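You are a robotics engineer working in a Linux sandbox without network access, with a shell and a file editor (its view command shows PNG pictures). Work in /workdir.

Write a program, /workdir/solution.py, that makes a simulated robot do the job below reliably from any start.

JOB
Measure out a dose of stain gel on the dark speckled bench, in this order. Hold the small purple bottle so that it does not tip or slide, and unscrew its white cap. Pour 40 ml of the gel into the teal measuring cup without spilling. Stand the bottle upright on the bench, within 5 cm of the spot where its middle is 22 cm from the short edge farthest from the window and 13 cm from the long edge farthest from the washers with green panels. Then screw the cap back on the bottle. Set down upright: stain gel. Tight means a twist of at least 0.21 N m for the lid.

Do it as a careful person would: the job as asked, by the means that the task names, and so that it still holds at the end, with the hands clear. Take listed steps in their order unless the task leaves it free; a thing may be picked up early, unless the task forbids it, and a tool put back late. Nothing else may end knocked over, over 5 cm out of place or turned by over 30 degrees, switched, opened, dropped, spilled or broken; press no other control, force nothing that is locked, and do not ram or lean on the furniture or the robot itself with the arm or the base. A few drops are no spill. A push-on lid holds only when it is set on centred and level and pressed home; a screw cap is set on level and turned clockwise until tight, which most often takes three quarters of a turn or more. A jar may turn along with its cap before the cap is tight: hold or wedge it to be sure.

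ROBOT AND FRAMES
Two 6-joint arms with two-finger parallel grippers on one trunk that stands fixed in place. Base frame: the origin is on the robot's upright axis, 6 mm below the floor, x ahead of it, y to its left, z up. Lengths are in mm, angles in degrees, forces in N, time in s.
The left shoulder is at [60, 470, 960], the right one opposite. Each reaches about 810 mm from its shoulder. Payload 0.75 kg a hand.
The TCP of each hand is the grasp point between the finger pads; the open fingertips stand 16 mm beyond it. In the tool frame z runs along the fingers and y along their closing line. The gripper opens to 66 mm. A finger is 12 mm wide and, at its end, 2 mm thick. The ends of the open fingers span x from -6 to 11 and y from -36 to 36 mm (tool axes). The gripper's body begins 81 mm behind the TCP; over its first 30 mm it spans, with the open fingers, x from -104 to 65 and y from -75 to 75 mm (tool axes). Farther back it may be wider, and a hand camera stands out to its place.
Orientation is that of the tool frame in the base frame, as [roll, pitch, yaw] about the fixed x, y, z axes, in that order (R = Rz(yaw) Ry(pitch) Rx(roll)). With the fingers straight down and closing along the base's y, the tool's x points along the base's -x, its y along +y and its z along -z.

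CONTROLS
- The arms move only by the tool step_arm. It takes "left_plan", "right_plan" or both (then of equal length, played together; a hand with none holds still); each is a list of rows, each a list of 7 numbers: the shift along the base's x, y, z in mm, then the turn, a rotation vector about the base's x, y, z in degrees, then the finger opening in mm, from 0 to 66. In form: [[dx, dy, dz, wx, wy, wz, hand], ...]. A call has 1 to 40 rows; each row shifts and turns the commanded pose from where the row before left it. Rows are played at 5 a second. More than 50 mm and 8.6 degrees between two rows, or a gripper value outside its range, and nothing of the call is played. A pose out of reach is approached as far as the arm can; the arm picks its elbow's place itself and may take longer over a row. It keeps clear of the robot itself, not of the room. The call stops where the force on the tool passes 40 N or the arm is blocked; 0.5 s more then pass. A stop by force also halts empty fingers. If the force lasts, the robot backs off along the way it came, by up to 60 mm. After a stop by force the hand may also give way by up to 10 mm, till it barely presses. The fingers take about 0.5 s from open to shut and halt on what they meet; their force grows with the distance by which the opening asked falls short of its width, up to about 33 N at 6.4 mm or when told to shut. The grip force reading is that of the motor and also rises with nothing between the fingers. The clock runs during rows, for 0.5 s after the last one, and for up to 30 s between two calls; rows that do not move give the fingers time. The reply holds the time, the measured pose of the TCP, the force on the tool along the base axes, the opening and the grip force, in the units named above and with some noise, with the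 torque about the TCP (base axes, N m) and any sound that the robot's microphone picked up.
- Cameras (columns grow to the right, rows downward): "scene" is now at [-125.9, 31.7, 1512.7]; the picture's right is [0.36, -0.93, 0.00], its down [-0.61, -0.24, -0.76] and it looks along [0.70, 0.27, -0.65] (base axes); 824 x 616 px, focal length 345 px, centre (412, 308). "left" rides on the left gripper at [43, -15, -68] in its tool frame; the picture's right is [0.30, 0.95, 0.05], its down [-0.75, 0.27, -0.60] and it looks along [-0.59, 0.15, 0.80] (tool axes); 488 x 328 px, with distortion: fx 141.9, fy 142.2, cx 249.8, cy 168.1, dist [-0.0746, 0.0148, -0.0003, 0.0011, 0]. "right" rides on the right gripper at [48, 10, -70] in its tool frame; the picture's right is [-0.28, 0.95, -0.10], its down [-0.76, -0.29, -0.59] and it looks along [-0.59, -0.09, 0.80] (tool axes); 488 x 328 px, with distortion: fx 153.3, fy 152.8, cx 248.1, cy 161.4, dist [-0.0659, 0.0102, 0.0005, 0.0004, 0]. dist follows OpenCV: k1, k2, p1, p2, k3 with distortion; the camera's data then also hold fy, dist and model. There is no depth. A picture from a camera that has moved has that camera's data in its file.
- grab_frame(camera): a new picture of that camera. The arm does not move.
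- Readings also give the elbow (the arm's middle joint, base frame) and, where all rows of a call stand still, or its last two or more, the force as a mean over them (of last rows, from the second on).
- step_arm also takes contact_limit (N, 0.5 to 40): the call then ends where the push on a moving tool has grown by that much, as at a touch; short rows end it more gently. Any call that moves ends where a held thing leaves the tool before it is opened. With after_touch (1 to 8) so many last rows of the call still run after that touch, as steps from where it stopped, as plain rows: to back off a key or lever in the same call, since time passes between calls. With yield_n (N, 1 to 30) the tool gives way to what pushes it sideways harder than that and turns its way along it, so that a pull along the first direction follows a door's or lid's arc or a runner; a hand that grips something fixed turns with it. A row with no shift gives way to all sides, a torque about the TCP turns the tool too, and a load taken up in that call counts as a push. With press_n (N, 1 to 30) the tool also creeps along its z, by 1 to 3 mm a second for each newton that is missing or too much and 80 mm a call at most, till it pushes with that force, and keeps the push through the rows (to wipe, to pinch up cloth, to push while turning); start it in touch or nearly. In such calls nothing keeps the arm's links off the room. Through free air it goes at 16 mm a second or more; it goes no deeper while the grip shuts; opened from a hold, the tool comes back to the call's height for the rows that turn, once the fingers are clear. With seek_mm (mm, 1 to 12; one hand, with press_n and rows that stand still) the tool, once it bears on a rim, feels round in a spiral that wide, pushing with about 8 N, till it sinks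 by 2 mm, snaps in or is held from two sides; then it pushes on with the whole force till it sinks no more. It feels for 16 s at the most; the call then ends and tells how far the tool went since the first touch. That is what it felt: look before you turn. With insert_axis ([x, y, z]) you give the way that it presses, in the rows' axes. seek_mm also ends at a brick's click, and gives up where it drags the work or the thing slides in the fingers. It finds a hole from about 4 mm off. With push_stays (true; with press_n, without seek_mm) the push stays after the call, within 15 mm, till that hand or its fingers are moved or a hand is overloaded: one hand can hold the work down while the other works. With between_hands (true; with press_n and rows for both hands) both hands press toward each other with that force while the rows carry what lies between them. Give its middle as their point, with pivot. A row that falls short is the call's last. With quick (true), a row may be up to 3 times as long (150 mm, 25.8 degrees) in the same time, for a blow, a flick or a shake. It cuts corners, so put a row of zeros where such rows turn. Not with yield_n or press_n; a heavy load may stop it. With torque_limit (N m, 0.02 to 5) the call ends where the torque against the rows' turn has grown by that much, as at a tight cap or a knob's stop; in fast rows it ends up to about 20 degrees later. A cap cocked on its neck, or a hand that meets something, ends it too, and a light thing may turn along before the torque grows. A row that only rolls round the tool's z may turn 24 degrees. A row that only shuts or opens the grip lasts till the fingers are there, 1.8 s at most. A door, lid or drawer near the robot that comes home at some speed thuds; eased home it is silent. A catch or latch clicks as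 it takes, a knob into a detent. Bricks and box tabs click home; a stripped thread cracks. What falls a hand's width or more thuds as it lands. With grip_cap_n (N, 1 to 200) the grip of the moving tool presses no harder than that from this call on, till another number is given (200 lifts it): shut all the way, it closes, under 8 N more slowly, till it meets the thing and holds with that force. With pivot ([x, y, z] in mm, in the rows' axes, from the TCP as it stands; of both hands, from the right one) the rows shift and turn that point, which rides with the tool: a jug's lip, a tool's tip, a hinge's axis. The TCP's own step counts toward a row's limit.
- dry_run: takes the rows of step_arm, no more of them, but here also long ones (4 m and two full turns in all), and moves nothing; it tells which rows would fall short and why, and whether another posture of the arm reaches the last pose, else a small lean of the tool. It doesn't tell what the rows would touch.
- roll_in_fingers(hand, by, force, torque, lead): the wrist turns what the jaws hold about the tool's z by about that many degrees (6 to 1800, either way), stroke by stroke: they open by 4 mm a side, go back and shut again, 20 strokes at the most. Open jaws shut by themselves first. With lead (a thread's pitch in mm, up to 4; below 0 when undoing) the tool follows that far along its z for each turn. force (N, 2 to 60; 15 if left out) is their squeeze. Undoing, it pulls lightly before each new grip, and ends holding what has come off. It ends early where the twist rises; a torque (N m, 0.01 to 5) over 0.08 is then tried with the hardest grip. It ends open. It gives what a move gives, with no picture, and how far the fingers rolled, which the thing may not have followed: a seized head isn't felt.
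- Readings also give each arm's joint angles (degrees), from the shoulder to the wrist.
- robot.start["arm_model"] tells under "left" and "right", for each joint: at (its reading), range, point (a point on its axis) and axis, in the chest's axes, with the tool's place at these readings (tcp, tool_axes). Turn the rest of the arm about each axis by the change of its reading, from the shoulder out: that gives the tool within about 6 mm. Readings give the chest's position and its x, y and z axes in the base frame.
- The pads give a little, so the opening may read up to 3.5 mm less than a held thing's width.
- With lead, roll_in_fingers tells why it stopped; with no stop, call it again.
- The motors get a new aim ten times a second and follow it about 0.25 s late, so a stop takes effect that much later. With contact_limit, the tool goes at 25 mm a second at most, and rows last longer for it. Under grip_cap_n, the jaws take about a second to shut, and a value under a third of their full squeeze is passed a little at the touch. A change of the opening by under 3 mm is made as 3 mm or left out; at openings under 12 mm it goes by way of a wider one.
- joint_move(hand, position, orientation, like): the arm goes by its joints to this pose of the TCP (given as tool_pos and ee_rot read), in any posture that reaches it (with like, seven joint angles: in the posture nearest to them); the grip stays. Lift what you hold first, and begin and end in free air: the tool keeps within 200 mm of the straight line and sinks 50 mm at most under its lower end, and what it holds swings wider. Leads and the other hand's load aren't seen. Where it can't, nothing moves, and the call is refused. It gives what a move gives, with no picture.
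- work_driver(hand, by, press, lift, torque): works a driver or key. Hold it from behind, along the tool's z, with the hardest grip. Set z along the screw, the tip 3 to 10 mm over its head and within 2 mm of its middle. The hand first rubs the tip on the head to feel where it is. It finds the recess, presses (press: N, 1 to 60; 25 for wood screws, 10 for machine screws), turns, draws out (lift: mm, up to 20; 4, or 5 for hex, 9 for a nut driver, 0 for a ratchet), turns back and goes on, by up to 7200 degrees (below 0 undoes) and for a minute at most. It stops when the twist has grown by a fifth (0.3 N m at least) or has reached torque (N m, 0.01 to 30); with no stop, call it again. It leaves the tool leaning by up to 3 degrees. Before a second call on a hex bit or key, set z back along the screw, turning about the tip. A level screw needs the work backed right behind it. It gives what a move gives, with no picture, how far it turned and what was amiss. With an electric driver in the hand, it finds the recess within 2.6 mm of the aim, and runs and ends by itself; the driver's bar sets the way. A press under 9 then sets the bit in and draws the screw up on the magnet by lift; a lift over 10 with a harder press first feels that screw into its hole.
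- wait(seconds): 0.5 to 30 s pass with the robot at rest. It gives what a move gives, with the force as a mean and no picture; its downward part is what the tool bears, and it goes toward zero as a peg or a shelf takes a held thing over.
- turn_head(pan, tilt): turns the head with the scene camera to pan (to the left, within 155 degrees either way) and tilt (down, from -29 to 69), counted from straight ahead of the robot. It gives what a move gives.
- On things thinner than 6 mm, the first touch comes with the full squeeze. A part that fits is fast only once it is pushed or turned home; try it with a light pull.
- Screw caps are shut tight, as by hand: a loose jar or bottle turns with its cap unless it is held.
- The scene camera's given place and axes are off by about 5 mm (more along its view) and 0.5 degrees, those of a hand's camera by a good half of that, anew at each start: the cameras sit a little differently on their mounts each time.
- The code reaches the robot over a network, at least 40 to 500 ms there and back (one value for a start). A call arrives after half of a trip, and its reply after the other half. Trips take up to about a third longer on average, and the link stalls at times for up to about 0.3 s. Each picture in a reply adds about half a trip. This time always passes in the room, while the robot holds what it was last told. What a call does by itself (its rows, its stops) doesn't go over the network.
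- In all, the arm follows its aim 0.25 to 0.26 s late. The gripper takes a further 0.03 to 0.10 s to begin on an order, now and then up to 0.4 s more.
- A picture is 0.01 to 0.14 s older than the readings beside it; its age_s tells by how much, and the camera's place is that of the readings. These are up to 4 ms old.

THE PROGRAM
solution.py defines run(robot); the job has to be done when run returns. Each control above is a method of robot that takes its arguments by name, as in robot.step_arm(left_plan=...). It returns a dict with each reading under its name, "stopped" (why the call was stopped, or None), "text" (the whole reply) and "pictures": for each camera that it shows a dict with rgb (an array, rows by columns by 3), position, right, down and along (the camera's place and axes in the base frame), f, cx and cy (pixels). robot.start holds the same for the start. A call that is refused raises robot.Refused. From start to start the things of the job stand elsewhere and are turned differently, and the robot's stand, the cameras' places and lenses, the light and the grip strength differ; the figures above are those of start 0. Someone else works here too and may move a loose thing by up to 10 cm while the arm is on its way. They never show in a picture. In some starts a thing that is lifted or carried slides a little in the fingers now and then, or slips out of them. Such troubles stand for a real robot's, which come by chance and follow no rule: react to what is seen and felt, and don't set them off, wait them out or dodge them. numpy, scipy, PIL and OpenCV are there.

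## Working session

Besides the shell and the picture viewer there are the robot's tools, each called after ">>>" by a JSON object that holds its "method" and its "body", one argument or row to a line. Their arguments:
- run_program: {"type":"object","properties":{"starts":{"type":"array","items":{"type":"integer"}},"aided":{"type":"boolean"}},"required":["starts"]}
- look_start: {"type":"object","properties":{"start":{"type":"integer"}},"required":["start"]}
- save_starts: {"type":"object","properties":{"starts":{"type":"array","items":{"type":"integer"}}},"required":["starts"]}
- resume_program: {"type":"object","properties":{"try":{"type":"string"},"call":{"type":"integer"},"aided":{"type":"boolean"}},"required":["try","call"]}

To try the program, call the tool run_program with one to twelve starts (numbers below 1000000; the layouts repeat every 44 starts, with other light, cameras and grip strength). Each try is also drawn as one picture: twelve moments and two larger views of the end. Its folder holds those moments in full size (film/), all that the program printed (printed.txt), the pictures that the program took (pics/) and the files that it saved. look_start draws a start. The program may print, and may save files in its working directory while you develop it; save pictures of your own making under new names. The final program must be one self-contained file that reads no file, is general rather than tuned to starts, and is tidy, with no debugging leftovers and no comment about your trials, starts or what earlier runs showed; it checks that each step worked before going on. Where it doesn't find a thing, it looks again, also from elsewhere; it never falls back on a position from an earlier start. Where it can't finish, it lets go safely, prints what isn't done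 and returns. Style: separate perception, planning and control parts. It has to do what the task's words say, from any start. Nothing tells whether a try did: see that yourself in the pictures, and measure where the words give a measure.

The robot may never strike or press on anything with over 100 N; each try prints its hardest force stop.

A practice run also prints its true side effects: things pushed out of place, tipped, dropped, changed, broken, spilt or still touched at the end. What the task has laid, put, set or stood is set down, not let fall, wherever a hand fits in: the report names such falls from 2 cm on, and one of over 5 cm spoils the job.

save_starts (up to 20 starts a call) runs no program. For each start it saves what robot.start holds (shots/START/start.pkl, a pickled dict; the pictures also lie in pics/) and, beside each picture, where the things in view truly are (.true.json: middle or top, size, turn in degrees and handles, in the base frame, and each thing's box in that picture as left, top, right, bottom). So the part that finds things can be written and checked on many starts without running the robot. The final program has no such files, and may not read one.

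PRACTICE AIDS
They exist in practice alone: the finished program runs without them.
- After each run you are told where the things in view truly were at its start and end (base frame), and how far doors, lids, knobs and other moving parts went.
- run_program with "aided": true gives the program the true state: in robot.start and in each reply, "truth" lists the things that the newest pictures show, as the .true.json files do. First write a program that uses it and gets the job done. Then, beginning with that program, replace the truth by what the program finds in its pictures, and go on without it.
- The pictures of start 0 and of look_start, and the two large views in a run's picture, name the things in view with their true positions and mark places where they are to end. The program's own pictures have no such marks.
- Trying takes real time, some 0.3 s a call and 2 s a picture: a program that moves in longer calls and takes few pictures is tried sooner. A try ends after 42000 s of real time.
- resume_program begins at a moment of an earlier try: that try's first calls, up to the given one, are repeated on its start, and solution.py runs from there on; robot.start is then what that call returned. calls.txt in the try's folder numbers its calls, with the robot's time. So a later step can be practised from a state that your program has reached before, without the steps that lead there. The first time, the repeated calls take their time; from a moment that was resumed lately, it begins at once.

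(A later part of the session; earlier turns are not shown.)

```bash
cd /workdir && ls -la . src dev runs | head -100 && cat src/0_geometry.py
```

```text
.:
total 40
drwxr-xr-x  8 agent agent 4096 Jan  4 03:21 .
drwxr-xr-x 22 root  root  4096 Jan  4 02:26 ..
drwxr-xr-x  2 agent agent 4096 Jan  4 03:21 dev
drwxr-xr-x  2 agent agent 4096 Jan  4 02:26 pics
drwxr-xr-x 11 agent agent 4096 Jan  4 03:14 runs
drwxr-xr-x 46 agent agent 4096 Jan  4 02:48 shots
-rw-r--r--  1 agent agent 6678 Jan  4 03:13 solution.py
drwxr-xr-x  2 agent agent 4096 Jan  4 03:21 src
drwxr-xr-x  3 agent agent 4096 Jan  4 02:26 start0

dev:
total 88
drwxr-xr-x 2 agent agent 4096 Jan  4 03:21 .
drwxr-xr-x 8 agent agent 4096 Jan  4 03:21 ..
-rw-r--r-- 1 agent agent 1447 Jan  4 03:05 a1.py
-rw-r--r-- 1 agent agent  880 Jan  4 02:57 a2.py
-rw-r--r-- 1 agent agent 1676 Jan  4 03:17 a4.py
-rw-r--r-- 1 agent agent 1511 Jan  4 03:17 a5.py
-rw-r--r-- 1 agent agent 1156 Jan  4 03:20 a6.py
-rw-r--r-- 1 agent agent 2157 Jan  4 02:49 base0.py
-rw-r--r-- 1 agent agent 5611 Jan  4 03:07 base1.py
-rw-r--r-- 1 agent agent 2135 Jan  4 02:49 e1.py
-rw-r--r-- 1 agent agent  911 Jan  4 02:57 e2.py
-rw-r--r-- 1 agent agent 1415 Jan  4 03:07 e3.py
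-rw-r--r-- 1 agent agent 1067 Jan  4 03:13 e4.py
-rw-r--r-- 1 agent agent 1078 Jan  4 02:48 layouts.py
-rw-r--r-- 1 agent agent 1281 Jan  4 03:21 lib.py
-rw-r--r-- 1 agent agent  737 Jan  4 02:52 mont.py
-rw-r--r-- 1 agent agent  895 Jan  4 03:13 rect.py
-rw-r--r-- 1 agent agent 5730 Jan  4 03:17 sil.py
-rw-r--r-- 1 agent agent  765 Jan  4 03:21 t_scene.py
-rw-r--r-- 1 agent agent 2088 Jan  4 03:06 vp.py

runs:
total 44
drwxr-xr-x 11 agent agent 4096 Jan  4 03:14 .
drwxr-xr-x  8 agent agent 4096 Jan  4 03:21 ..
drwxr-xr-x  4 agent agent 4096 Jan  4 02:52 004_start0
drwxr-xr-x  4 agent agent 4096 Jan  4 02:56 005_start0
drwxr-xr-x  4 agent agent 4096 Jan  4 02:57 005_start1
drwxr-xr-x  4 agent agent 4096 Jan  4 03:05 006_start0
drwxr-xr-x  4 agent agent 4096 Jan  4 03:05 006_start1
drwxr-xr-x  4 agent agent 4096 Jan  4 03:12 007_start0
drwxr-xr-x  4 agent agent 4096 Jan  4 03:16 008_start0
drwxr-xr-x  4 agent agent 4096 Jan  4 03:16 008_start26
drwxr-xr-x  4 agent agent 4096 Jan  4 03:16 008_start6

src:
total 28
drwxr-xr-x 2 agent agent  4096 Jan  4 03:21 .
drwxr-xr-x 8 agent agent  4096 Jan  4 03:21 ..
-rw-r--r-- 1 agent agent  3675 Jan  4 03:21 0_geometry.py
-rw-r--r-- 1 agent agent 15687 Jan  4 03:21 1_perception.py
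import cv2
import numpy as np
from scipy.ndimage import gaussian_filter1d
from scipy.spatial.transform import Rotation

# =============================================================================
# Geometry and kinematics (mm, degrees, base frame)
# =============================================================================

UP = np.array([0.0, 0.0, 1.0])
HANDS = ("left", "right")
SIDE = {"left": -1.0, "right": 1.0}
SHOULDER = {"left": np.array([60.0, 470.0, 959.8]), "right": np.array([60.0, -470.0, 959.8])}
UPPER_ARM, FOREARM, HAND_LENGTH, ELBOW_CRANK = 305.8, 300.0, 199.7, 11.23


def norm(v):
    return np.linalg.norm(v, axis=-1)


def unit(v):
    return v / np.maximum(norm(v), 1e-12)[..., None]


def flat(v):
    return v * [1.0, 1.0, 0.0]


def wrap(angle):
    return (angle + 180.0) % 360.0 - 180.0


def bearing(v):
    return np.degrees(np.arctan2(v[..., 1], v[..., 0]))


def angle_between(a, b):
    return np.degrees(np.arccos(np.clip(unit(a) @ unit(b), -1.0, 1.0)))


def turn(vector):
    """Rotation matrix of a rotation vector."""
    return cv2.Rodrigues(np.radians(np.asarray(vector, float)))[0]


def turn_vector(matrix):
    """Rotation vector of a rotation matrix."""
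    return Rotation.from_matrix(matrix).as_rotvec(degrees=True)


def about_y(angle):
    return turn([0.0, angle, 0.0])


def about_z(angle):
    return turn([0.0, 0.0, angle])


def turn_onto(a, b):
    """Smallest rotation that takes direction a to direction b."""
    return turn(unit(np.cross(a, b)) * angle_between(a, b))


def side_grip(heading, pitch, roll=0.0):
    """Tool axes with the fingers along a heading and pitched below the horizontal."""
    return about_z(heading) @ about_y(90.0 + pitch) @ about_z(roll)


def forward(hand, q):
    """TCP and tool axes at six joint angles."""
    axes = about_z(q[0])
    elbow = SHOULDER[hand] + UPPER_ARM * (axes @ about_y(q[1] + ELBOW_CRANK))[:, 2]
    axes = axes @ about_y(q[1] + q[2])
    wrist = elbow + FOREARM * axes[:, 2]
    axes = axes @ about_z(q[3]) @ about_y(q[4]) @ about_z(q[5])
    return wrist + HAND_LENGTH * axes[:, 2], axes


def wrist_offset(hand, tcp, axes):
    return tcp - HAND_LENGTH * axes[:, 2] - SHOULDER[hand]


def inverse(hand, tcp, axes, near=None):
    """Joint angles for a tool pose: with the wrist bent up, or else closest to `near`."""
    wrist = wrist_offset(hand, tcp, axes)
    span = min(norm(wrist), UPPER_ARM + FOREARM - 0.01)
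    slope = angle_between(wrist, UP)
    excess = UPPER_ARM ** 2 - FOREARM ** 2
    upper = slope - np.degrees(np.arccos((span ** 2 + excess) / (2 * UPPER_ARM * span)))
    lower = slope + np.degrees(np.arccos((span ** 2 - excess) / (2 * FOREARM * span)))
    arm = [bearing(wrist), upper - ELBOW_CRANK, lower - upper + ELBOW_CRANK]
    rest = (about_z(arm[0]) @ about_y(lower)).T @ axes
    twist, bend = bearing(rest[:, 2]), angle_between(rest[:, 2], UP)
    roll = np.degrees(np.arctan2(rest[2, 1], -rest[2, 0]))
    bent_up = np.array(arm + [wrap(twist + 180.0), -bend, wrap(roll + 180.0)])
    if near is None:
        return bent_up
    return min(bent_up, np.array(arm + [twist, bend, roll]), key=lambda q: np.abs(q - near).sum())


def read_pose(reading, hand):
    axes = Rotation.from_euler("xyz", reading[hand + "_ee_rot"], degrees=True).as_matrix()
    return np.array(reading[hand + "_tool_pos"], float), axes


def read_joints(reading, hand):
    """Motor angles, refined by the tool's pose, which is reported more finely."""
    mirror = np.array([SIDE[hand], 1, 1, SIDE[hand], 1, SIDE[hand]])
    coarse = np.delete(reading[hand + "_joint angles"], 2) * mirror
    return inverse(hand, *read_pose(reading, hand), coarse)
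```

```bash
cd /workdir && cat src/1_perception.py
```

```text
# =============================================================================
# Perception
# =============================================================================


class View:
    """A picture with its camera; `axes` and `origin` take camera to base coordinates."""

    def __init__(self, name, picture, reading):
        self.name, self.rgb = name, np.ascontiguousarray(picture["rgb"], np.uint8)
        self.smooth = cv2.GaussianBlur(self.rgb.astype(np.float32), (0, 0), 0.7)
        self.focal = np.array([picture["f"], picture.get("fy", picture["f"])])
        self.centre = np.array([picture["cx"], picture["cy"]]) - 0.5
        self.distortion = np.array(picture.get("dist", np.zeros(5)))[:4]
        u, _, vt = np.linalg.svd(np.array([picture["right"], picture["down"], picture["along"]]).T)
        self.origin, self.axes = np.array(picture["position"], float), u @ vt
        self.joints, self.mount = None, (self.origin, self.axes)
        if name in HANDS:
            tcp, axes = read_pose(reading, name)
            self.joints = read_joints(reading, name)
            self.mount = (axes.T @ (self.origin - tcp), axes.T @ self.axes)

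    def _lens(self, x, y):
        k1, k2, p1, p2 = self.distortion
        r2 = x * x + y * y
        return (1 + k1 * r2 + k2 * r2 * r2,
                2 * p1 * x * y + p2 * (r2 + 2 * x * x),
                p1 * (r2 + 2 * y * y) + 2 * p2 * x * y)

    def project(self, points):
        local = (points - self.origin) @ self.axes
        depth = np.maximum(local[..., 2], 0.05 * np.abs(local).max(-1) + 1e-9)
        x, y = local[..., 0] / depth, local[..., 1] / depth
        gain, dx, dy = self._lens(x, y)
        return np.stack([x * gain + dx, y * gain + dy], -1) * self.focal + self.centre

    def rays(self, pixels):
        seen = (np.asarray(pixels, float) - self.centre) / self.focal
        x, y = seen[..., 0], seen[..., 1]
        for _ in range(20 if self.distortion.any() else 0):
            gain, dx, dy = self._lens(x, y)
            x, y = (seen[..., 0] - dx) / gain, (seen[..., 1] - dy) / gain
        return unit(np.stack([x, y, np.ones_like(x)], -1)) @ self.axes.T

    def shows(self, pixels, margin=3):
        size = np.array(self.rgb.shape[1::-1])
        return ((pixels > margin) & (pixels < size - 1 - margin)).all(-1)

    def lines(self):
        """Straight edges: normals of their planes of sight (camera axes) and angular noise."""
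        grey = cv2.cvtColor(self.rgb, cv2.COLOR_RGB2GRAY)
        grey = (255 * (grey / 255.0) ** 0.6).astype(np.uint8)
        found = cv2.createLineSegmentDetector(cv2.LSD_REFINE_STD, 1.0).detect(grey)[0]
        ends = np.zeros((0, 2, 2)) if found is None else found.reshape(-1, 2, 2)
        ends = ends[norm(ends[:, 0] - ends[:, 1]) > 12]
        normals = unit(np.cross(self.rays(ends[:, 0]), self.rays(ends[:, 1]))) @ self.axes
        return normals, np.hypot(0.45 / norm(ends[:, 0] - ends[:, 1]), 0.004)


def sample(image, pixels):
    """Bilinear samples at an array of pixels; zero outside the picture."""
    where = np.clip(pixels, -9, 9999).astype(np.float32).reshape(1, -1, 2)
    parts = [cv2.remap(image, where[:, k:k + 30000], None, cv2.INTER_LINEAR)[0]
             for k in range(0, where.shape[1], 30000)]
    return np.concatenate(parts).reshape(pixels.shape[:-1] + image.shape[2:])


def ramp(value, low, high):
    return np.clip((value - low) / (high - low), 0.0, 1.0)


def purple(rgb):
    return ramp((np.minimum(rgb[..., 0], rgb[..., 2]) - rgb[..., 1]) / (rgb.max(-1) + 8), 0.05, 0.22)


def teal(rgb):
    return ramp((np.minimum(rgb[..., 1], rgb[..., 2]) - rgb[..., 0]) / (rgb.max(-1) + 8), 0.12, 0.40)


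def pale(rgb):
    return ramp((rgb.max(-1) - rgb.min(-1)) / (rgb.max(-1) + 8), 0.55, 0.40)


class Lathe:
    """A one-coloured solid of revolution, given as rows of (height, radius)."""

    def __init__(self, profile, colour, ends, pitch=3.0):
        self.profile, self.colour, self.ends = np.array(profile, float), colour, ends
        self.heights = np.arange(self.profile[0, 0] + pitch, self.profile[-1, 0] - 1.0, pitch)
        self.radii = self.radius(self.heights)
        self.slopes = self.radius(self.heights + 0.5) - self.radius(self.heights - 0.5)

    def radius(self, height):
        return np.interp(height, *self.profile.T)

    def outline(self, foot, axis, eye, level):
        """Silhouette points and outward normals for an eye about `level` above the foot."""
        height = (eye - foot) @ axis
        toward = eye - foot - height * axis
        near = unit(toward)
        side = np.cross(axis, near)
        cos = np.clip((self.radii - self.slopes * (self.heights - height)) / norm(toward), -0.98, 0.98)
        points, normals = [], []
        for sign in (1, -1):
            out = np.outer(cos, near) + sign * np.outer(np.sqrt(1 - cos * cos), side)
            points.append(foot + np.outer(self.heights, axis) + self.radii[:, None] * out)
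            normals.append(unit(out - np.outer(self.slopes, axis)))
        for sign in self.ends:
            end, radius = self.profile[-1 if sign > 0 else 0]
            angles = np.radians(np.linspace(-62, 62, 12) + 180 * (sign * (level - end) > 0))
            out = np.outer(np.cos(angles), near) + np.outer(np.sin(angles), side)
            points.append(foot + end * axis + radius * out)
            normal = unit(np.cross(np.cross(axis, out), points[-1] - eye))
            normals.append(normal * sign * np.sign(normal @ axis)[:, None])
        return np.vstack(points), np.vstack(normals)

    def edge_weight(self, inner, outer):
        """How well the colours on either side of an edge suit this solid's outline."""
        if self.colour is pale:
            return pale(inner) * np.where(inner.sum(-1) > outer.sum(-1), 1.0, 0.3)
        return np.maximum(self.colour(inner) * (1 - 0.8 * self.colour(outer)), 0.15)


BODY = Lathe([(0.7, 21), (3, 22), (70, 22), (75, 21.5), (80, 19.8), (90, 15.2), (100, 10.8)], purple, [-1])
CAP_ON = Lathe([(110, 12.6), (130, 12.6), (131.5, 12.1)], pale, [1], pitch=2.0)
CUP_WALL = Lathe([(0.5, 27.5), (75, 31.5)], teal, [-1, 1])
SHUT_BOTTLE, CUP = (BODY, CAP_ON), (CUP_WALL,)


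class Sighting:
    """A fitted outline: foot point, axis, share of the outline found, covariance of the place."""

    def __init__(self, foot, axis, score, spread):
        self.foot, self.axis, self.score, self.spread = foot, axis, score, spread


def edge_candidates(view, part, points, normals, reach):
    """Edges across a projected outline: pixel, image normal, offsets along it, their weights."""
    pixels = view.project(points)
    along = unit(view.project(points + 0.1 * np.cross(normals, unit(points - view.origin))) - pixels)
    across = along[:, ::-1] * [-1, 1]
    across *= np.sign(((view.project(points + 0.1 * normals) - pixels) * across).sum(1))[:, None]
    steps = np.arange(-reach - 2.5, reach + 2.6, 0.5)
    grid = pixels[:, None] + steps[:, None] * across[:, None]
    colours = sum(sample(view.smooth, grid + k * along[:, None]) for k in (-1, 0, 1)) / 3
    inner, outer = colours[:, :-10], colours[:, 10:]
    slope = norm(colours[:, 6:-4] - colours[:, 4:-6])
    contrast = (slope / (0.04 * (inner.max(-1) + outer.max(-1)) + 2)) ** 2
    before, after = np.roll(slope, 1, 1), np.roll(slope, -1, 1)
    peak = (slope >= before) & (slope > after) & view.shows(grid[:, 5:-5], 4)
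    peak[:, [0, -1]] = False
    fine = 0.25 * (before - after) / np.minimum(before - 2 * slope + after, -1e-6)
    weights = part.edge_weight(inner, outer) * contrast / (1 + contrast) * peak
    return pixels, across, steps[5:-5] + fine * peak, weights


def fit_outline(view, shape, foot, axis=UP, slack=6.0, lean=0.4, pivot=70.0):
    """Fit a shape's silhouette to the picture, within about `slack` mm and `lean` degrees."""
    level = (view.origin - foot) @ axis
    near = unit(view.origin - foot - level * axis)
    side = np.cross(axis, near)
    prior = np.array([slack] * 3 + [lean] * 2)

    def posed(x):
        tilted = turn(x[3] * near + x[4] * side) @ axis
        return foot + x[:3] + pivot * (axis - tilted), tilted

    def outlines(x):
        return [part.outline(*posed(x), view.origin, level) for part in shape]

    def descend(step, widths):
        for width in np.repeat(widths, 3):
            misses = offsets - (jacobian @ step)[:, None]
            votes = weights * np.exp(-0.5 * (misses / width) ** 2)
            support = votes.sum(1)
            trust = support / (support + 0.15) / width ** 2
            miss = (votes * misses).sum(1) / (support + 1e-9)
            information = jacobian.T @ (jacobian * trust[:, None]) + np.diag(prior ** -2.0)
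            pull = jacobian.T @ (trust * miss) - (state + step) / prior ** 2
            step = step + np.linalg.solve(information, pull)
        return support.sum(), step, information

    scale = view.focal[0] / norm(foot + pivot * axis - view.origin)
    state = np.zeros(5)
    stages = [(int(np.clip(2 * slack * scale, 6, 30)), [3, 2.2, 1.6]), (6, [1.6, 1.0]), (4, [0.8, 0.7])]
    for stage, (reach, widths) in enumerate(stages):
        found = [edge_candidates(view, part, *line, reach) for part, line in zip(shape, outlines(state))]
        pixels, across, offsets, weights = (np.concatenate(column) for column in zip(*found))
        moved = [view.project(np.vstack([line[0] for line in outlines(state + 0.1 * d)])) for d in np.eye(5)]
        jacobian = np.stack([((m - pixels) * across).sum(1) / 0.1 for m in moved], 1)
        starts = np.zeros((1, 5))
        if stage == 0:
            trials = np.random.default_rng(0).normal(size=(2000, 5)) * prior * 0.8
            cells = np.clip(np.round(2 * (trials @ jacobian.T + reach)), 0, weights.shape[1] - 1)
            table = gaussian_filter1d(weights, 4, axis=1, mode="constant")
            merit = table[np.arange(len(pixels)), cells.astype(int)].sum(1)
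            starts = np.vstack([starts, trials[np.argsort(-merit)[:6]]])
        total, step, information = max((descend(s, widths) for s in starts), key=lambda fit: fit[0])
        state = state + step
    score = total / max(view.shows(pixels).sum(), 0.3 * len(pixels))
    return Sighting(*posed(state), score, np.linalg.inv(information)[:3, :3])


def best_place(view, shape, feet):
    """Of many foot points, the one where an upright shape covers its colour best, and how well."""
    part = shape[0]
    mask = part.colour(view.smooth).astype(np.float32)
    heights, radii = part.heights[1::3], part.radii[1::3]
    spine = feet[:, None] + np.outer(heights, UP)
    likely = sample(mask, view.project(spine)).mean(1) > 0.15
    if not likely.any():
        return feet[0], 0.0
    feet, spine = feet[likely], spine[likely]
    side = unit(np.cross(UP, view.origin - feet))[:, None] * radii[:, None]

    def cover(image, *fractions):
        return np.mean([sample(image, view.project(spine + f * side)).mean(1) for f in fractions], 0)

    merit = cover(mask, -0.75, -0.4, 0, 0.4, 0.75) - cover(mask, -1.35, 1.35)
    near = unit(flat(view.origin - feet))
    top, top_radius = shape[-1].profile[-1]
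    beyond = np.stack([feet - 8 * UP + part.radii[0] * near,
                       feet + (top + 8) * UP + top_radius * near * np.sign(feet[:, 2:] + top - view.origin[2])], 1)
    merit -= 0.4 * sample(mask, view.project(beyond)).mean(1)
    if CAP_ON in shape:
        cap = sample(view.smooth, view.project(feet[:, None] + np.outer([116, 122, 128], UP)))
        shoulder = sample(view.smooth, view.project(feet[:, None] + np.outer([84, 90, 96], UP)))
        brighter = ramp(cap[..., 1] / (shoulder[..., 1].mean(1, keepdims=True) + 5), 1.2, 2.5)
        merit += 0.4 * ((pale(cap) * brighter).mean(1) - 0.5)
    return feet[np.argmax(merit)], merit.max()


def lattice(centre, spans, step):
    ticks = [np.arange(-(span // step), span // step + 1) * step for span in spans]
    return centre + np.stack(np.meshgrid(*ticks, indexing="ij"), -1).reshape(-1, len(spans))


def find_upright(view, shape, around, span, rise=0.0):
    """Look for a standing shape within `span` mm of a foot point and `rise` mm of its height."""
    step = max(3.0, min(span / 12, 6.0))
    foot, merit = best_place(view, shape, lattice(around, [span, span, rise], step))
    if merit < 0.35:
        return None
    sighting = fit_outline(view, shape, foot, slack=8.0)
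    return sighting if sighting.score > 0.2 else None


def room_alignment(normals, noise, room, trials):
    """The turn that lines up edges' planes of sight with the room's axes, and its covariance."""
    turned = Rotation.from_rotvec(-trials, degrees=True).as_matrix() @ room
    misses = np.abs(np.einsum("ni,tik->tnk", normals, turned)).min(2)
    votes = np.exp(-0.5 * (misses / np.hypot(noise, 0.008)) ** 2) / np.sqrt(noise)
    correction = turn(trials[np.argmax(votes.sum(1))])
    for _ in range(20):
        planes = normals @ correction.T
        directions = room.T[np.abs(planes @ room).argmin(1)]
        miss = (planes * directions).sum(1)
        trust = noise ** -2.0 / (1 + (miss / noise / 1.5) ** 2) ** 2
        jacobian = np.cross(planes, directions)
        information = jacobian.T @ (jacobian * trust[:, None]) + 100 * np.eye(3)
        correction = turn(-np.degrees(np.linalg.solve(information, jacobian.T @ (trust * miss)))) @ correction
    return correction, np.linalg.inv(information) * np.degrees(1.0) ** 2


def window_heading(view):
    """Heading of the room axis that points at the window, or None if no window is in view."""
    rows, columns = np.nonzero(view.smooth.min(-1) > 185)
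    rays = view.rays(np.stack([columns, rows], -1))
    rays = rays[rays[:, 2] > -0.22]
    if len(rays) < 1500:
        return None
    normals, noise = view.lines()
    correction, _ = room_alignment(normals @ view.axes.T, noise, np.eye(3), np.outer(np.arange(-45, 45, 0.5), UP))
    headings = -turn_vector(correction)[2] + np.arange(4) * 90.0
    return wrap(headings[np.argmin(np.abs(wrap(headings - bearing(rays.mean(0)))))])


def find_bench_corner(view, room, height, thing):
    """The speckled top's corner away from the window and the washers, near a thing on the top.

    `room` has its x axis toward the window and its y axis toward the washers with green panels.
    """
    cell, slab = 3.0, 30.0
    grey = np.log(cv2.cvtColor(view.rgb, cv2.COLOR_RGB2GRAY).astype(np.float32) + 10)
    grey = cv2.GaussianBlur(grey, (0, 0), 0.9)
    xx, yy, xy = (cv2.Sobel(grey, -1, *order, ksize=3) for order in ((2, 0), (0, 2), (1, 1)))
    specks = np.clip(-(xx + yy) / 2 - np.hypot((xx - yy) / 2, xy), 0, 0.15)
    ticks = np.arange(-650.0, 500.0, cell)
    plan = np.stack(np.meshgrid(ticks, ticks, [0.0], indexing="ij"), -1)[:, :, 0]
    origin = flat(thing) + height * UP
    texture = sample(specks, view.project(origin + plan @ room.T))
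    sums = cv2.integral(texture)
    i, j = np.meshgrid(*[np.nonzero((ticks > -560) & (ticks < 0))[0]] * 2, indexing="ij")

    def mean(i0, i1, j0, j1):
        total = sums[i + i1, j + j1] - sums[i + i0, j + j1] - sums[i + i1, j + j0] + sums[i + i0, j + j0]
        return total / ((i1 - i0) * (j1 - j0))

    short = sum(mean(0, w, 0, 110) - mean(-w, 0, 0, 110) for w in (5, 20))
    long = sum(mean(0, 110, 0, w) - mean(0, 110, -w, 0) for w in (5, 20))
    best = np.unravel_index(np.argmax(short + long + 2 * np.minimum(short, long)), i.shape)
    if min(short[best], long[best]) < 0.5 * mean(0, 60, 0, 60)[best]:
        return None
    corner = np.array([ticks[i[best]], ticks[j[best]], 0.0])
    eye = (view.origin - origin) @ room
    corner += flat(np.maximum(corner - eye, 0.0)) * slab / eye[2]  # a visible side is speckled too
    return origin + room @ corner
```

```bash
cd /workdir && cat dev/lib.py dev/base1.py dev/e3.py dev/e4.py dev/mont.py dev/layouts.py dev/t_scene.py
```

```text
import glob,pickle,sys,time
for _f in sorted(glob.glob('/workdir/src/[0-9]*.py')): exec(compile(open(_f).read(),_f,'exec'))
np.set_printoptions(precision=1,suppress=True,linewidth=200)
def thing(r,name):
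    for x in r.get('truth') or []:
        if x['name']==name and (name!='lid' or x['size'][0]<27): return x
def draw(v,items,sc=2,gamma=1):
    im=cv2.resize((255*(v.rgb[:,:,::-1]/255.)**gamma).astype(np.uint8),None,fx=sc,fy=sc,interpolation=cv2.INTER_CUBIC)
    for shape,s in items:
        if s is None: continue
        for part in shape:
            for u in v.project(part.outline(s.foot,s.axis,v.origin,(v.origin-s.foot)@s.axis)[0]): cv2.circle(im,tuple(np.clip((u+.5)*sc,-1e4,1e4).astype(int)),1,(0,255,0),-1)
    return im
def crop(im,c,w,h=None):
    h=h or w;im=cv2.copyMakeBorder(im,h,h,w,w,0);x=int(np.clip(c[0],0,im.shape[1]-2*w))+w//2;y=int(np.clip(c[1],0,im.shape[0]-2*h))+h//2;return im[y:y+h,x:x+w].copy()
def sheet(ims,cols,fn='/tmp/a.png'):
    h=max(i.shape[0] for i in ims);w=max(i.shape[1] for i in ims);M=np.zeros((-(-len(ims)//cols)*h,cols*w,3),np.uint8)
    for k,i in enumerate(ims): M[k//cols*h:k//cols*h+i.shape[0],k%cols*w:k%cols*w+i.shape[1]]=i
    cv2.imwrite(fn,M)
def label(im,t): cv2.putText(im,str(t),(3,12),0,0.42,(0,255,255),1);return im
import numpy as np, cv2, pickle, time
from scipy.spatial.transform import Rotation as Rot
np.set_printoptions(precision=1, suppress=True, linewidth=200)
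SH = {'left': np.array([60., 470., 959.8]), 'right': np.array([60., -470., 959.8])}
SGN = {'left': -1., 'right': 1.}
L1, L2, L3, BEND = 305.8, 300., 199.7, 11.23
UP = np.array([0., 0., 1.])
def rx(a): return Rot.from_euler('x', a, degrees=True).as_matrix()
def ry(a): return Rot.from_euler('y', a, degrees=True).as_matrix()
def rz(a): return Rot.from_euler('z', a, degrees=True).as_matrix()
def rv(v): return Rot.from_rotvec(v, degrees=True).as_matrix()
def logr(R): return Rot.from_matrix(R).as_rotvec(degrees=True)
def wrap(a): return (a+180) % 360-180
def tool_R(yaw, pitch, roll=0.): return rz(yaw) @ ry(90 + pitch) @ rz(roll)
def fk(h, q):
    R = rz(q[0]); e = SH[h] + R @ ry(q[1]+BEND) @ [0, 0, L1]
    R = R @ ry(q[1]+q[2]); w = e + R @ [0, 0, L2]
    R = R @ rz(q[3]) @ ry(q[4]) @ rz(q[5])
    return w + R @ [0, 0, L3], R
def ik(h, p, R, near=None):
    w = p - L3*R[:, 2] - SH[h]
    d = min(np.linalg.norm(w), L1+L2-0.01)
    a = np.degrees(np.arctan2(w[1], w[0])); el = np.degrees(np.arctan2(np.hypot(w[0], w[1]), w[2]))
    b1 = np.degrees(np.arccos((L1**2+d*d-L2**2)/(2*L1*d))); b2 = np.degrees(np.arccos((L2**2+d*d-L1**2)/(2*L2*d)))
    q2 = el-b1-BEND; q3 = el+b2-q2
    W = (rz(a) @ ry(q2+q3)).T @ R
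    q4 = np.degrees(np.arctan2(W[1, 2], W[0, 2])); q5 = np.degrees(np.arccos(np.clip(W[2, 2], -1, 1))); q6 = np.degrees(np.arctan2(W[2, 1], -W[2, 0]))
    A = np.array([a, q2, q3, q4, q5, q6]); B = np.array([a, q2, q3, wrap(q4+180), -q5, wrap(q6+180)])
    if near is None: return B
    return min((A, B), key=lambda x: np.abs(x-near).sum())
def pose(r, h):
    return np.array(r[h+'_tool_pos'], float), Rot.from_euler('xyz', r[h+'_ee_rot'], degrees=True).as_matrix()
def thing(r, name):
    for x in r.get('truth') or []:
        if x['name'] == name and (name != 'lid' or x['size'][0] < 27): return x
PLAY = np.array([0.12, 1.0, 0.35, 0.3, 0.3, 0.2])
LOG = []
class Rig:
    def __init__(s, robot):
        s.robot = robot; s.r = robot.start
        if 'left_tool_pos' not in s.r: s.r = robot.wait(seconds=0.5)
        s.arms = {h: Arm(s, h) for h in SH}
    def look(s, cam, tag=''):
        r = s.robot.grab_frame(camera=cam); LOG.append((tag, cam, r, s.r))
        print('look', tag, cam, [(t['name'][:6], t['centre'], t['yaw'], t['tilt']) for t in (thing(r, n) for n in ('stain gel bottle', 'lid', 'measuring cup')) if t])
        return r
    def save(s): pickle.dump(LOG, open('log.pkl', 'wb'))
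class Arm:
    def __init__(s, rig, h):
        s.rig, s.h, s.lead = rig, h, np.zeros(6)
        s.opening = 66 if rig.r[h+'_grip_width'] > 60 else 0
        s.goal = s.q
    @property
    def pose(s): return pose(s.rig.r, s.h)
    @property
    def q(s):
        g = SGN[s.h]; q = np.array(s.rig.r[s.h+'_joint angles'])[[0, 1, 3, 4, 5, 6]]*[g, 1, 1, g, 1, g]
        return ik(s.h, *s.pose, q)
    def show(s, tag):
        r, h = s.rig.r, s.h
        extra = [l for l in r['text'].split('\n') if not l.startswith(('left_', 'right_', 't:', 'chest', 'head', 'left joints', 'right joints', 'truth'))]
        e = s.pose[0]-fk(h, s.goal)[0]
        print(f"{tag} t={r['t']} {h[0]} p={s.pose[0]} e={e} F={np.array(r[h+'_ft_force'])} M={r[h+'_moment']} w={r[h+'_grip_width']} g={r[h+'_grasp_force']} q={s.q}", r['stopped'] or '', extra or '')
    def joints(s, qs, rebase=True, opening=None, **kw):
        if opening is not None: s.opening = opening
        if rebase:
            q = s.q; s.lead = np.clip(s.goal+s.lead-q, -PLAY, PLAY); s.goal = q
        p, R = fk(s.h, s.goal+s.lead); rows = []
        for q in qs:
            s.lead = np.clip(s.lead+8*(q-s.goal), -PLAY, PLAY); s.goal = q
            p2, R2 = fk(s.h, q+s.lead); rows.append([*(p2-p), *logr(R2@R.T), s.opening]); p, R = p2, R2
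        for k in range(0, len(rows), 40):
            s.rig.r = s.rig.robot.step_arm(**{s.h+'_plan': rows[k:k+40]}, **kw)
    def path(s, poses, **kw):
        q = s.goal; qs = []
        for p, R in poses: q = ik(s.h, p, R, q); qs.append(q)
        s.joints(qs, **kw)
    def line(s, p, R, mm=20, deg=5, rebase=True, **kw):
        p0, R0 = s.pose if rebase else fk(s.h, s.goal); w = logr(R@R0.T)
        n = max(1, int(np.ceil(max(np.linalg.norm(p-p0)/mm, np.linalg.norm(w)/deg))))
        s.path([(p0+(p-p0)*k/n, rv(w*k/n)@R0) for k in range(1, n+1)], rebase=rebase, **kw)
    def go(s, p, R, tol=1.5, tries=6, **kw):
        es = []
        for k in range(tries):
            s.line(p, R, **kw); es.append(np.linalg.norm(s.pose[0]-p))
            if es[-1] < tol: break
        s.show(f'go {np.array(es)}')
    def jline(s, q1, mm=35, deg=6):
        q0 = s.q; n = 1
        while True:
            P = [fk(s.h, q0+(q1-q0)*k/n) for k in range(n+1)]
            if all(np.linalg.norm(a[0]-b[0]) < mm and np.linalg.norm(logr(b[1]@a[1].T)) < deg for a, b in zip(P, P[1:])): break
            n += 1
        s.joints([q0+(q1-q0)*k/n for k in range(1, n+1)]); s.show('jline')
    def jump(s, q):
        p, R = fk(s.h, q); g = SGN[s.h]
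        s.rig.r = s.rig.robot.joint_move(hand=s.h, position=p.tolist(), orientation=Rot.from_matrix(R).as_euler('xyz', degrees=True).tolist(), like=np.insert(q*[g, 1, 1, g, 1, g], 2, 0).tolist())
        s.goal = s.q; s.lead[:] = 0; s.show('jump')
    def grip(s, opening, **kw):
        s.opening = opening
        s.rig.r = s.rig.robot.step_arm(**{s.h+'_plan': [[0, 0, 0, 0, 0, 0, opening]]*2}, **kw); s.show(f'grip{opening}')
def heading(h, p):
    d = p-SH[h]; return np.degrees(np.arctan2(d[1], d[0]))

def run(robot):
    rig = Rig(robot)
    try: job(rig)
    finally: rig.save()
def job(rig):
    r = rig.r
    P = np.array(thing(r, 'stain gel bottle')['centre']); P[2] -= 64
    rig.r = rig.robot.turn_head(pan=0, tilt=42)
    A, B = rig.arms['right'], rig.arms['left']
    for a in (A, B):
        g = SGN[a.h]
        a.jline(np.array([25*g, -25, 125, 0, 12, 0.]))
        if a is A: a.jline(np.array([25*g, -25, 130, 0, -20, 0.]), deg=3)
        if a.q[4] > 0: a.jump(np.array([25*g, -25, 130, 0, -20, 0.]))
    P = np.array(thing(rig.look('scene'), 'stain gel bottle')['centre']); P[2] -= 64
    R = tool_R(heading(A.h, P)+20, 10); f = R[:, 2]*[1, 1, 0]; p = P+68*UP
    A.go(p-90*f+40*UP, R, tol=10); A.go(p-70*f, R); rig.look(A.h, 'pre')
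    A.go(p-35*f, R); rig.look(A.h, 'pre')
    A.go(p, R, mm=10); rig.look(A.h, 'at')
    A.grip(0); rig.look(A.h, 'held')
    y0 = heading(B.h, P); c = P+121*UP
    R = tool_R(y0-35, 5); f = R[:, 2]*[1, 1, 0]
    B.go(c-90*f+40*UP, R, tol=10); B.go(c-50*f, R, opening=45); rig.look(B.h, 'pre')
    for k in range(7):
        B.go(c, R, mm=10); rig.look(B.h, 'at')
        B.grip(0)
        B.path([(c, tool_R(y0+a, 5)) for a in np.arange(-30, 26, 5)], rebase=False); B.show('stroke'); A.show('hold')
        rig.look(B.h, 'turned'); rig.look(A.h, 'turned')
        B.grip(45)
        B.path([(c, tool_R(y0+a, 5)) for a in np.arange(20, -36, -5)])
    rig.look('scene')

def run(robot):
    rig = Rig(robot)
    try: job(rig)
    finally: rig.save()
def job(rig):
    rig.r = rig.robot.turn_head(pan=0, tilt=42)
    rng = np.random.default_rng(0)
    for a in rig.arms.values():
        g = SGN[a.h]
        a.jline(np.array([10*g, -25, 125, 0, 12, 0.]))
        a.jump(np.array([10*g, -25, 130, 0, -20, 0.]))
    for a in rig.arms.values():
        P = np.array(thing(rig.look('scene'), 'stain gel bottle')['centre']); P[2] -= 64
        y0 = heading(a.h, P)
        for dy, pitch, roll, back in [(0, 5, 0, 90), (20, 5, 0, 60), (35, 5, 0, 60), (15, 5, 0, 50), (0, 5, 0, 50), (-15, 5, 0, 50), (-35, 5, 0, 50), (-20, 10, 0, 50), (0, 15, 0, 50), (0, 0, 0, 150), (0, 10, 45, 70), (0, 10, 90, 70), (20, 10, 60, 70), (0, 10, -45, 70), (0, 10, -90, 70), (-20, 10, -60, 70), (0, 5, 0, 90)]:
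            R = tool_R(y0+dy, pitch, roll); f = R[:, 2]*[1, 1, 0]
            a.go(P+(125+abs(roll)/4)*UP-back*f, R, tol=15); rig.look(a.h, 'cal')
        a.jline(np.array([10*SGN[a.h], -25, 130, 0, -20, 0.])); rig.look(a.h, 'home')
    print('.'*2000)
import sys,cv2,numpy as np
# usage: mont.py out cols scale files...
out,cols,sc=sys.argv[1],int(sys.argv[2]),float(sys.argv[3])
ims=[]
for f in sys.argv[4:]:
    crop=None
    if ':' in f: f,c=f.split(':');crop=[int(x) for x in c.split(',')]
    im=cv2.imread(f)
    if crop: im=im[crop[1]:crop[3],crop[0]:crop[2]]
    im=cv2.resize(im,None,fx=sc,fy=sc,interpolation=cv2.INTER_CUBIC if sc>1 else cv2.INTER_AREA)
    cv2.putText(im,f.split('/')[-1][:-4],(3,12),0,0.4,(0,255,255),1);ims.append(im)
h=max(i.shape[0] for i in ims);w=max(i.shape[1] for i in ims)
rows=(len(ims)+cols-1)//cols;M=np.zeros((rows*h,cols*w,3),np.uint8)
for k,i in enumerate(ims): M[k//cols*h:k//cols*h+i.shape[0],k%cols*w:k%cols*w+i.shape[1]]=i
cv2.imwrite(out,M)
import pickle,json,numpy as np,os
def load(s):
    T={}
    for c in ['scene','left','right']:
        for t in json.load(open(f'/workdir/shots/{s}/pics/000_{c}.true.json'))['things']:
            T[t['name']]=t
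    return T
def goal(be):
    a=np.radians(be['yaw']);u=np.array([np.cos(a),np.sin(a)]);v=np.array([-u[1],u[0]])
    c=np.array(be['top'][:2])-870*u-370*v
    return c,u,v,c+220*u+130*v
if __name__=='__main__':
  for s in range(44):
    T=load(s)
    b=T.get('stain gel bottle');c=T.get('measuring cup');l=T.get('lid');be=T.get('folding bench top')
    B=np.array(b['centre'][:2]) if b else np.zeros(2);C=np.array(c['centre'][:2]) if c else np.zeros(2)
    L=np.array([60,470]);R=np.array([60,-470]);n=lambda p:(int(np.linalg.norm(p-L)),int(np.linalg.norm(p-R)))
    o=f"{s} z{b and b['foot_top_z'][0]} B{B}{n(B)} C{C}{n(C)}"
    if be:
        k,u,v,g=goal(be);f=lambda p:np.round([(p-k)@u,(p-k)@v])
        o+=f" yaw{be['yaw']} G{g.round()}{n(g)} bench: B{f(B)} C{f(C)}"
        if 'pod tub' in T: o+=f" tub{f(np.array(T['pod tub']['centre'][:2]))}"
    print(o)
from lib import *
import layouts
for s in range(44):
    d=pickle.load(open(f'../shots/{s}/start.pkl','rb'));T=layouts.load(s);be=T.get('folding bench top');v=View('scene',d['pictures']['scene'],d)
    B=np.array(T['stain gel bottle']['centre'])-64*UP;C=np.array(T['measuring cup']['centre'])-37.5*UP;t=time.time()
    w=window_heading(v);b=find_upright(v,SHUT_BOTTLE,np.array([500,0,B[2]]),900);c=find_upright(v,CUP,np.array([500,0,B[2]]),900)
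    f=lambda x,X:f'{x.foot-X} {x.score:.2f}' if x else None
    k=find_bench_corner(v,about_z(w if w is not None else be['yaw']),B[2],B)
    print(s,be and be['yaw'],w and round(w,1),'B',f(b,B),'C',f(c,C),'K',k if k is None or not be else ((k-be['top'])@about_z(w or be['yaw'])+[900,400,0])[:2],f'{time.time()-t:.1f}s')
```

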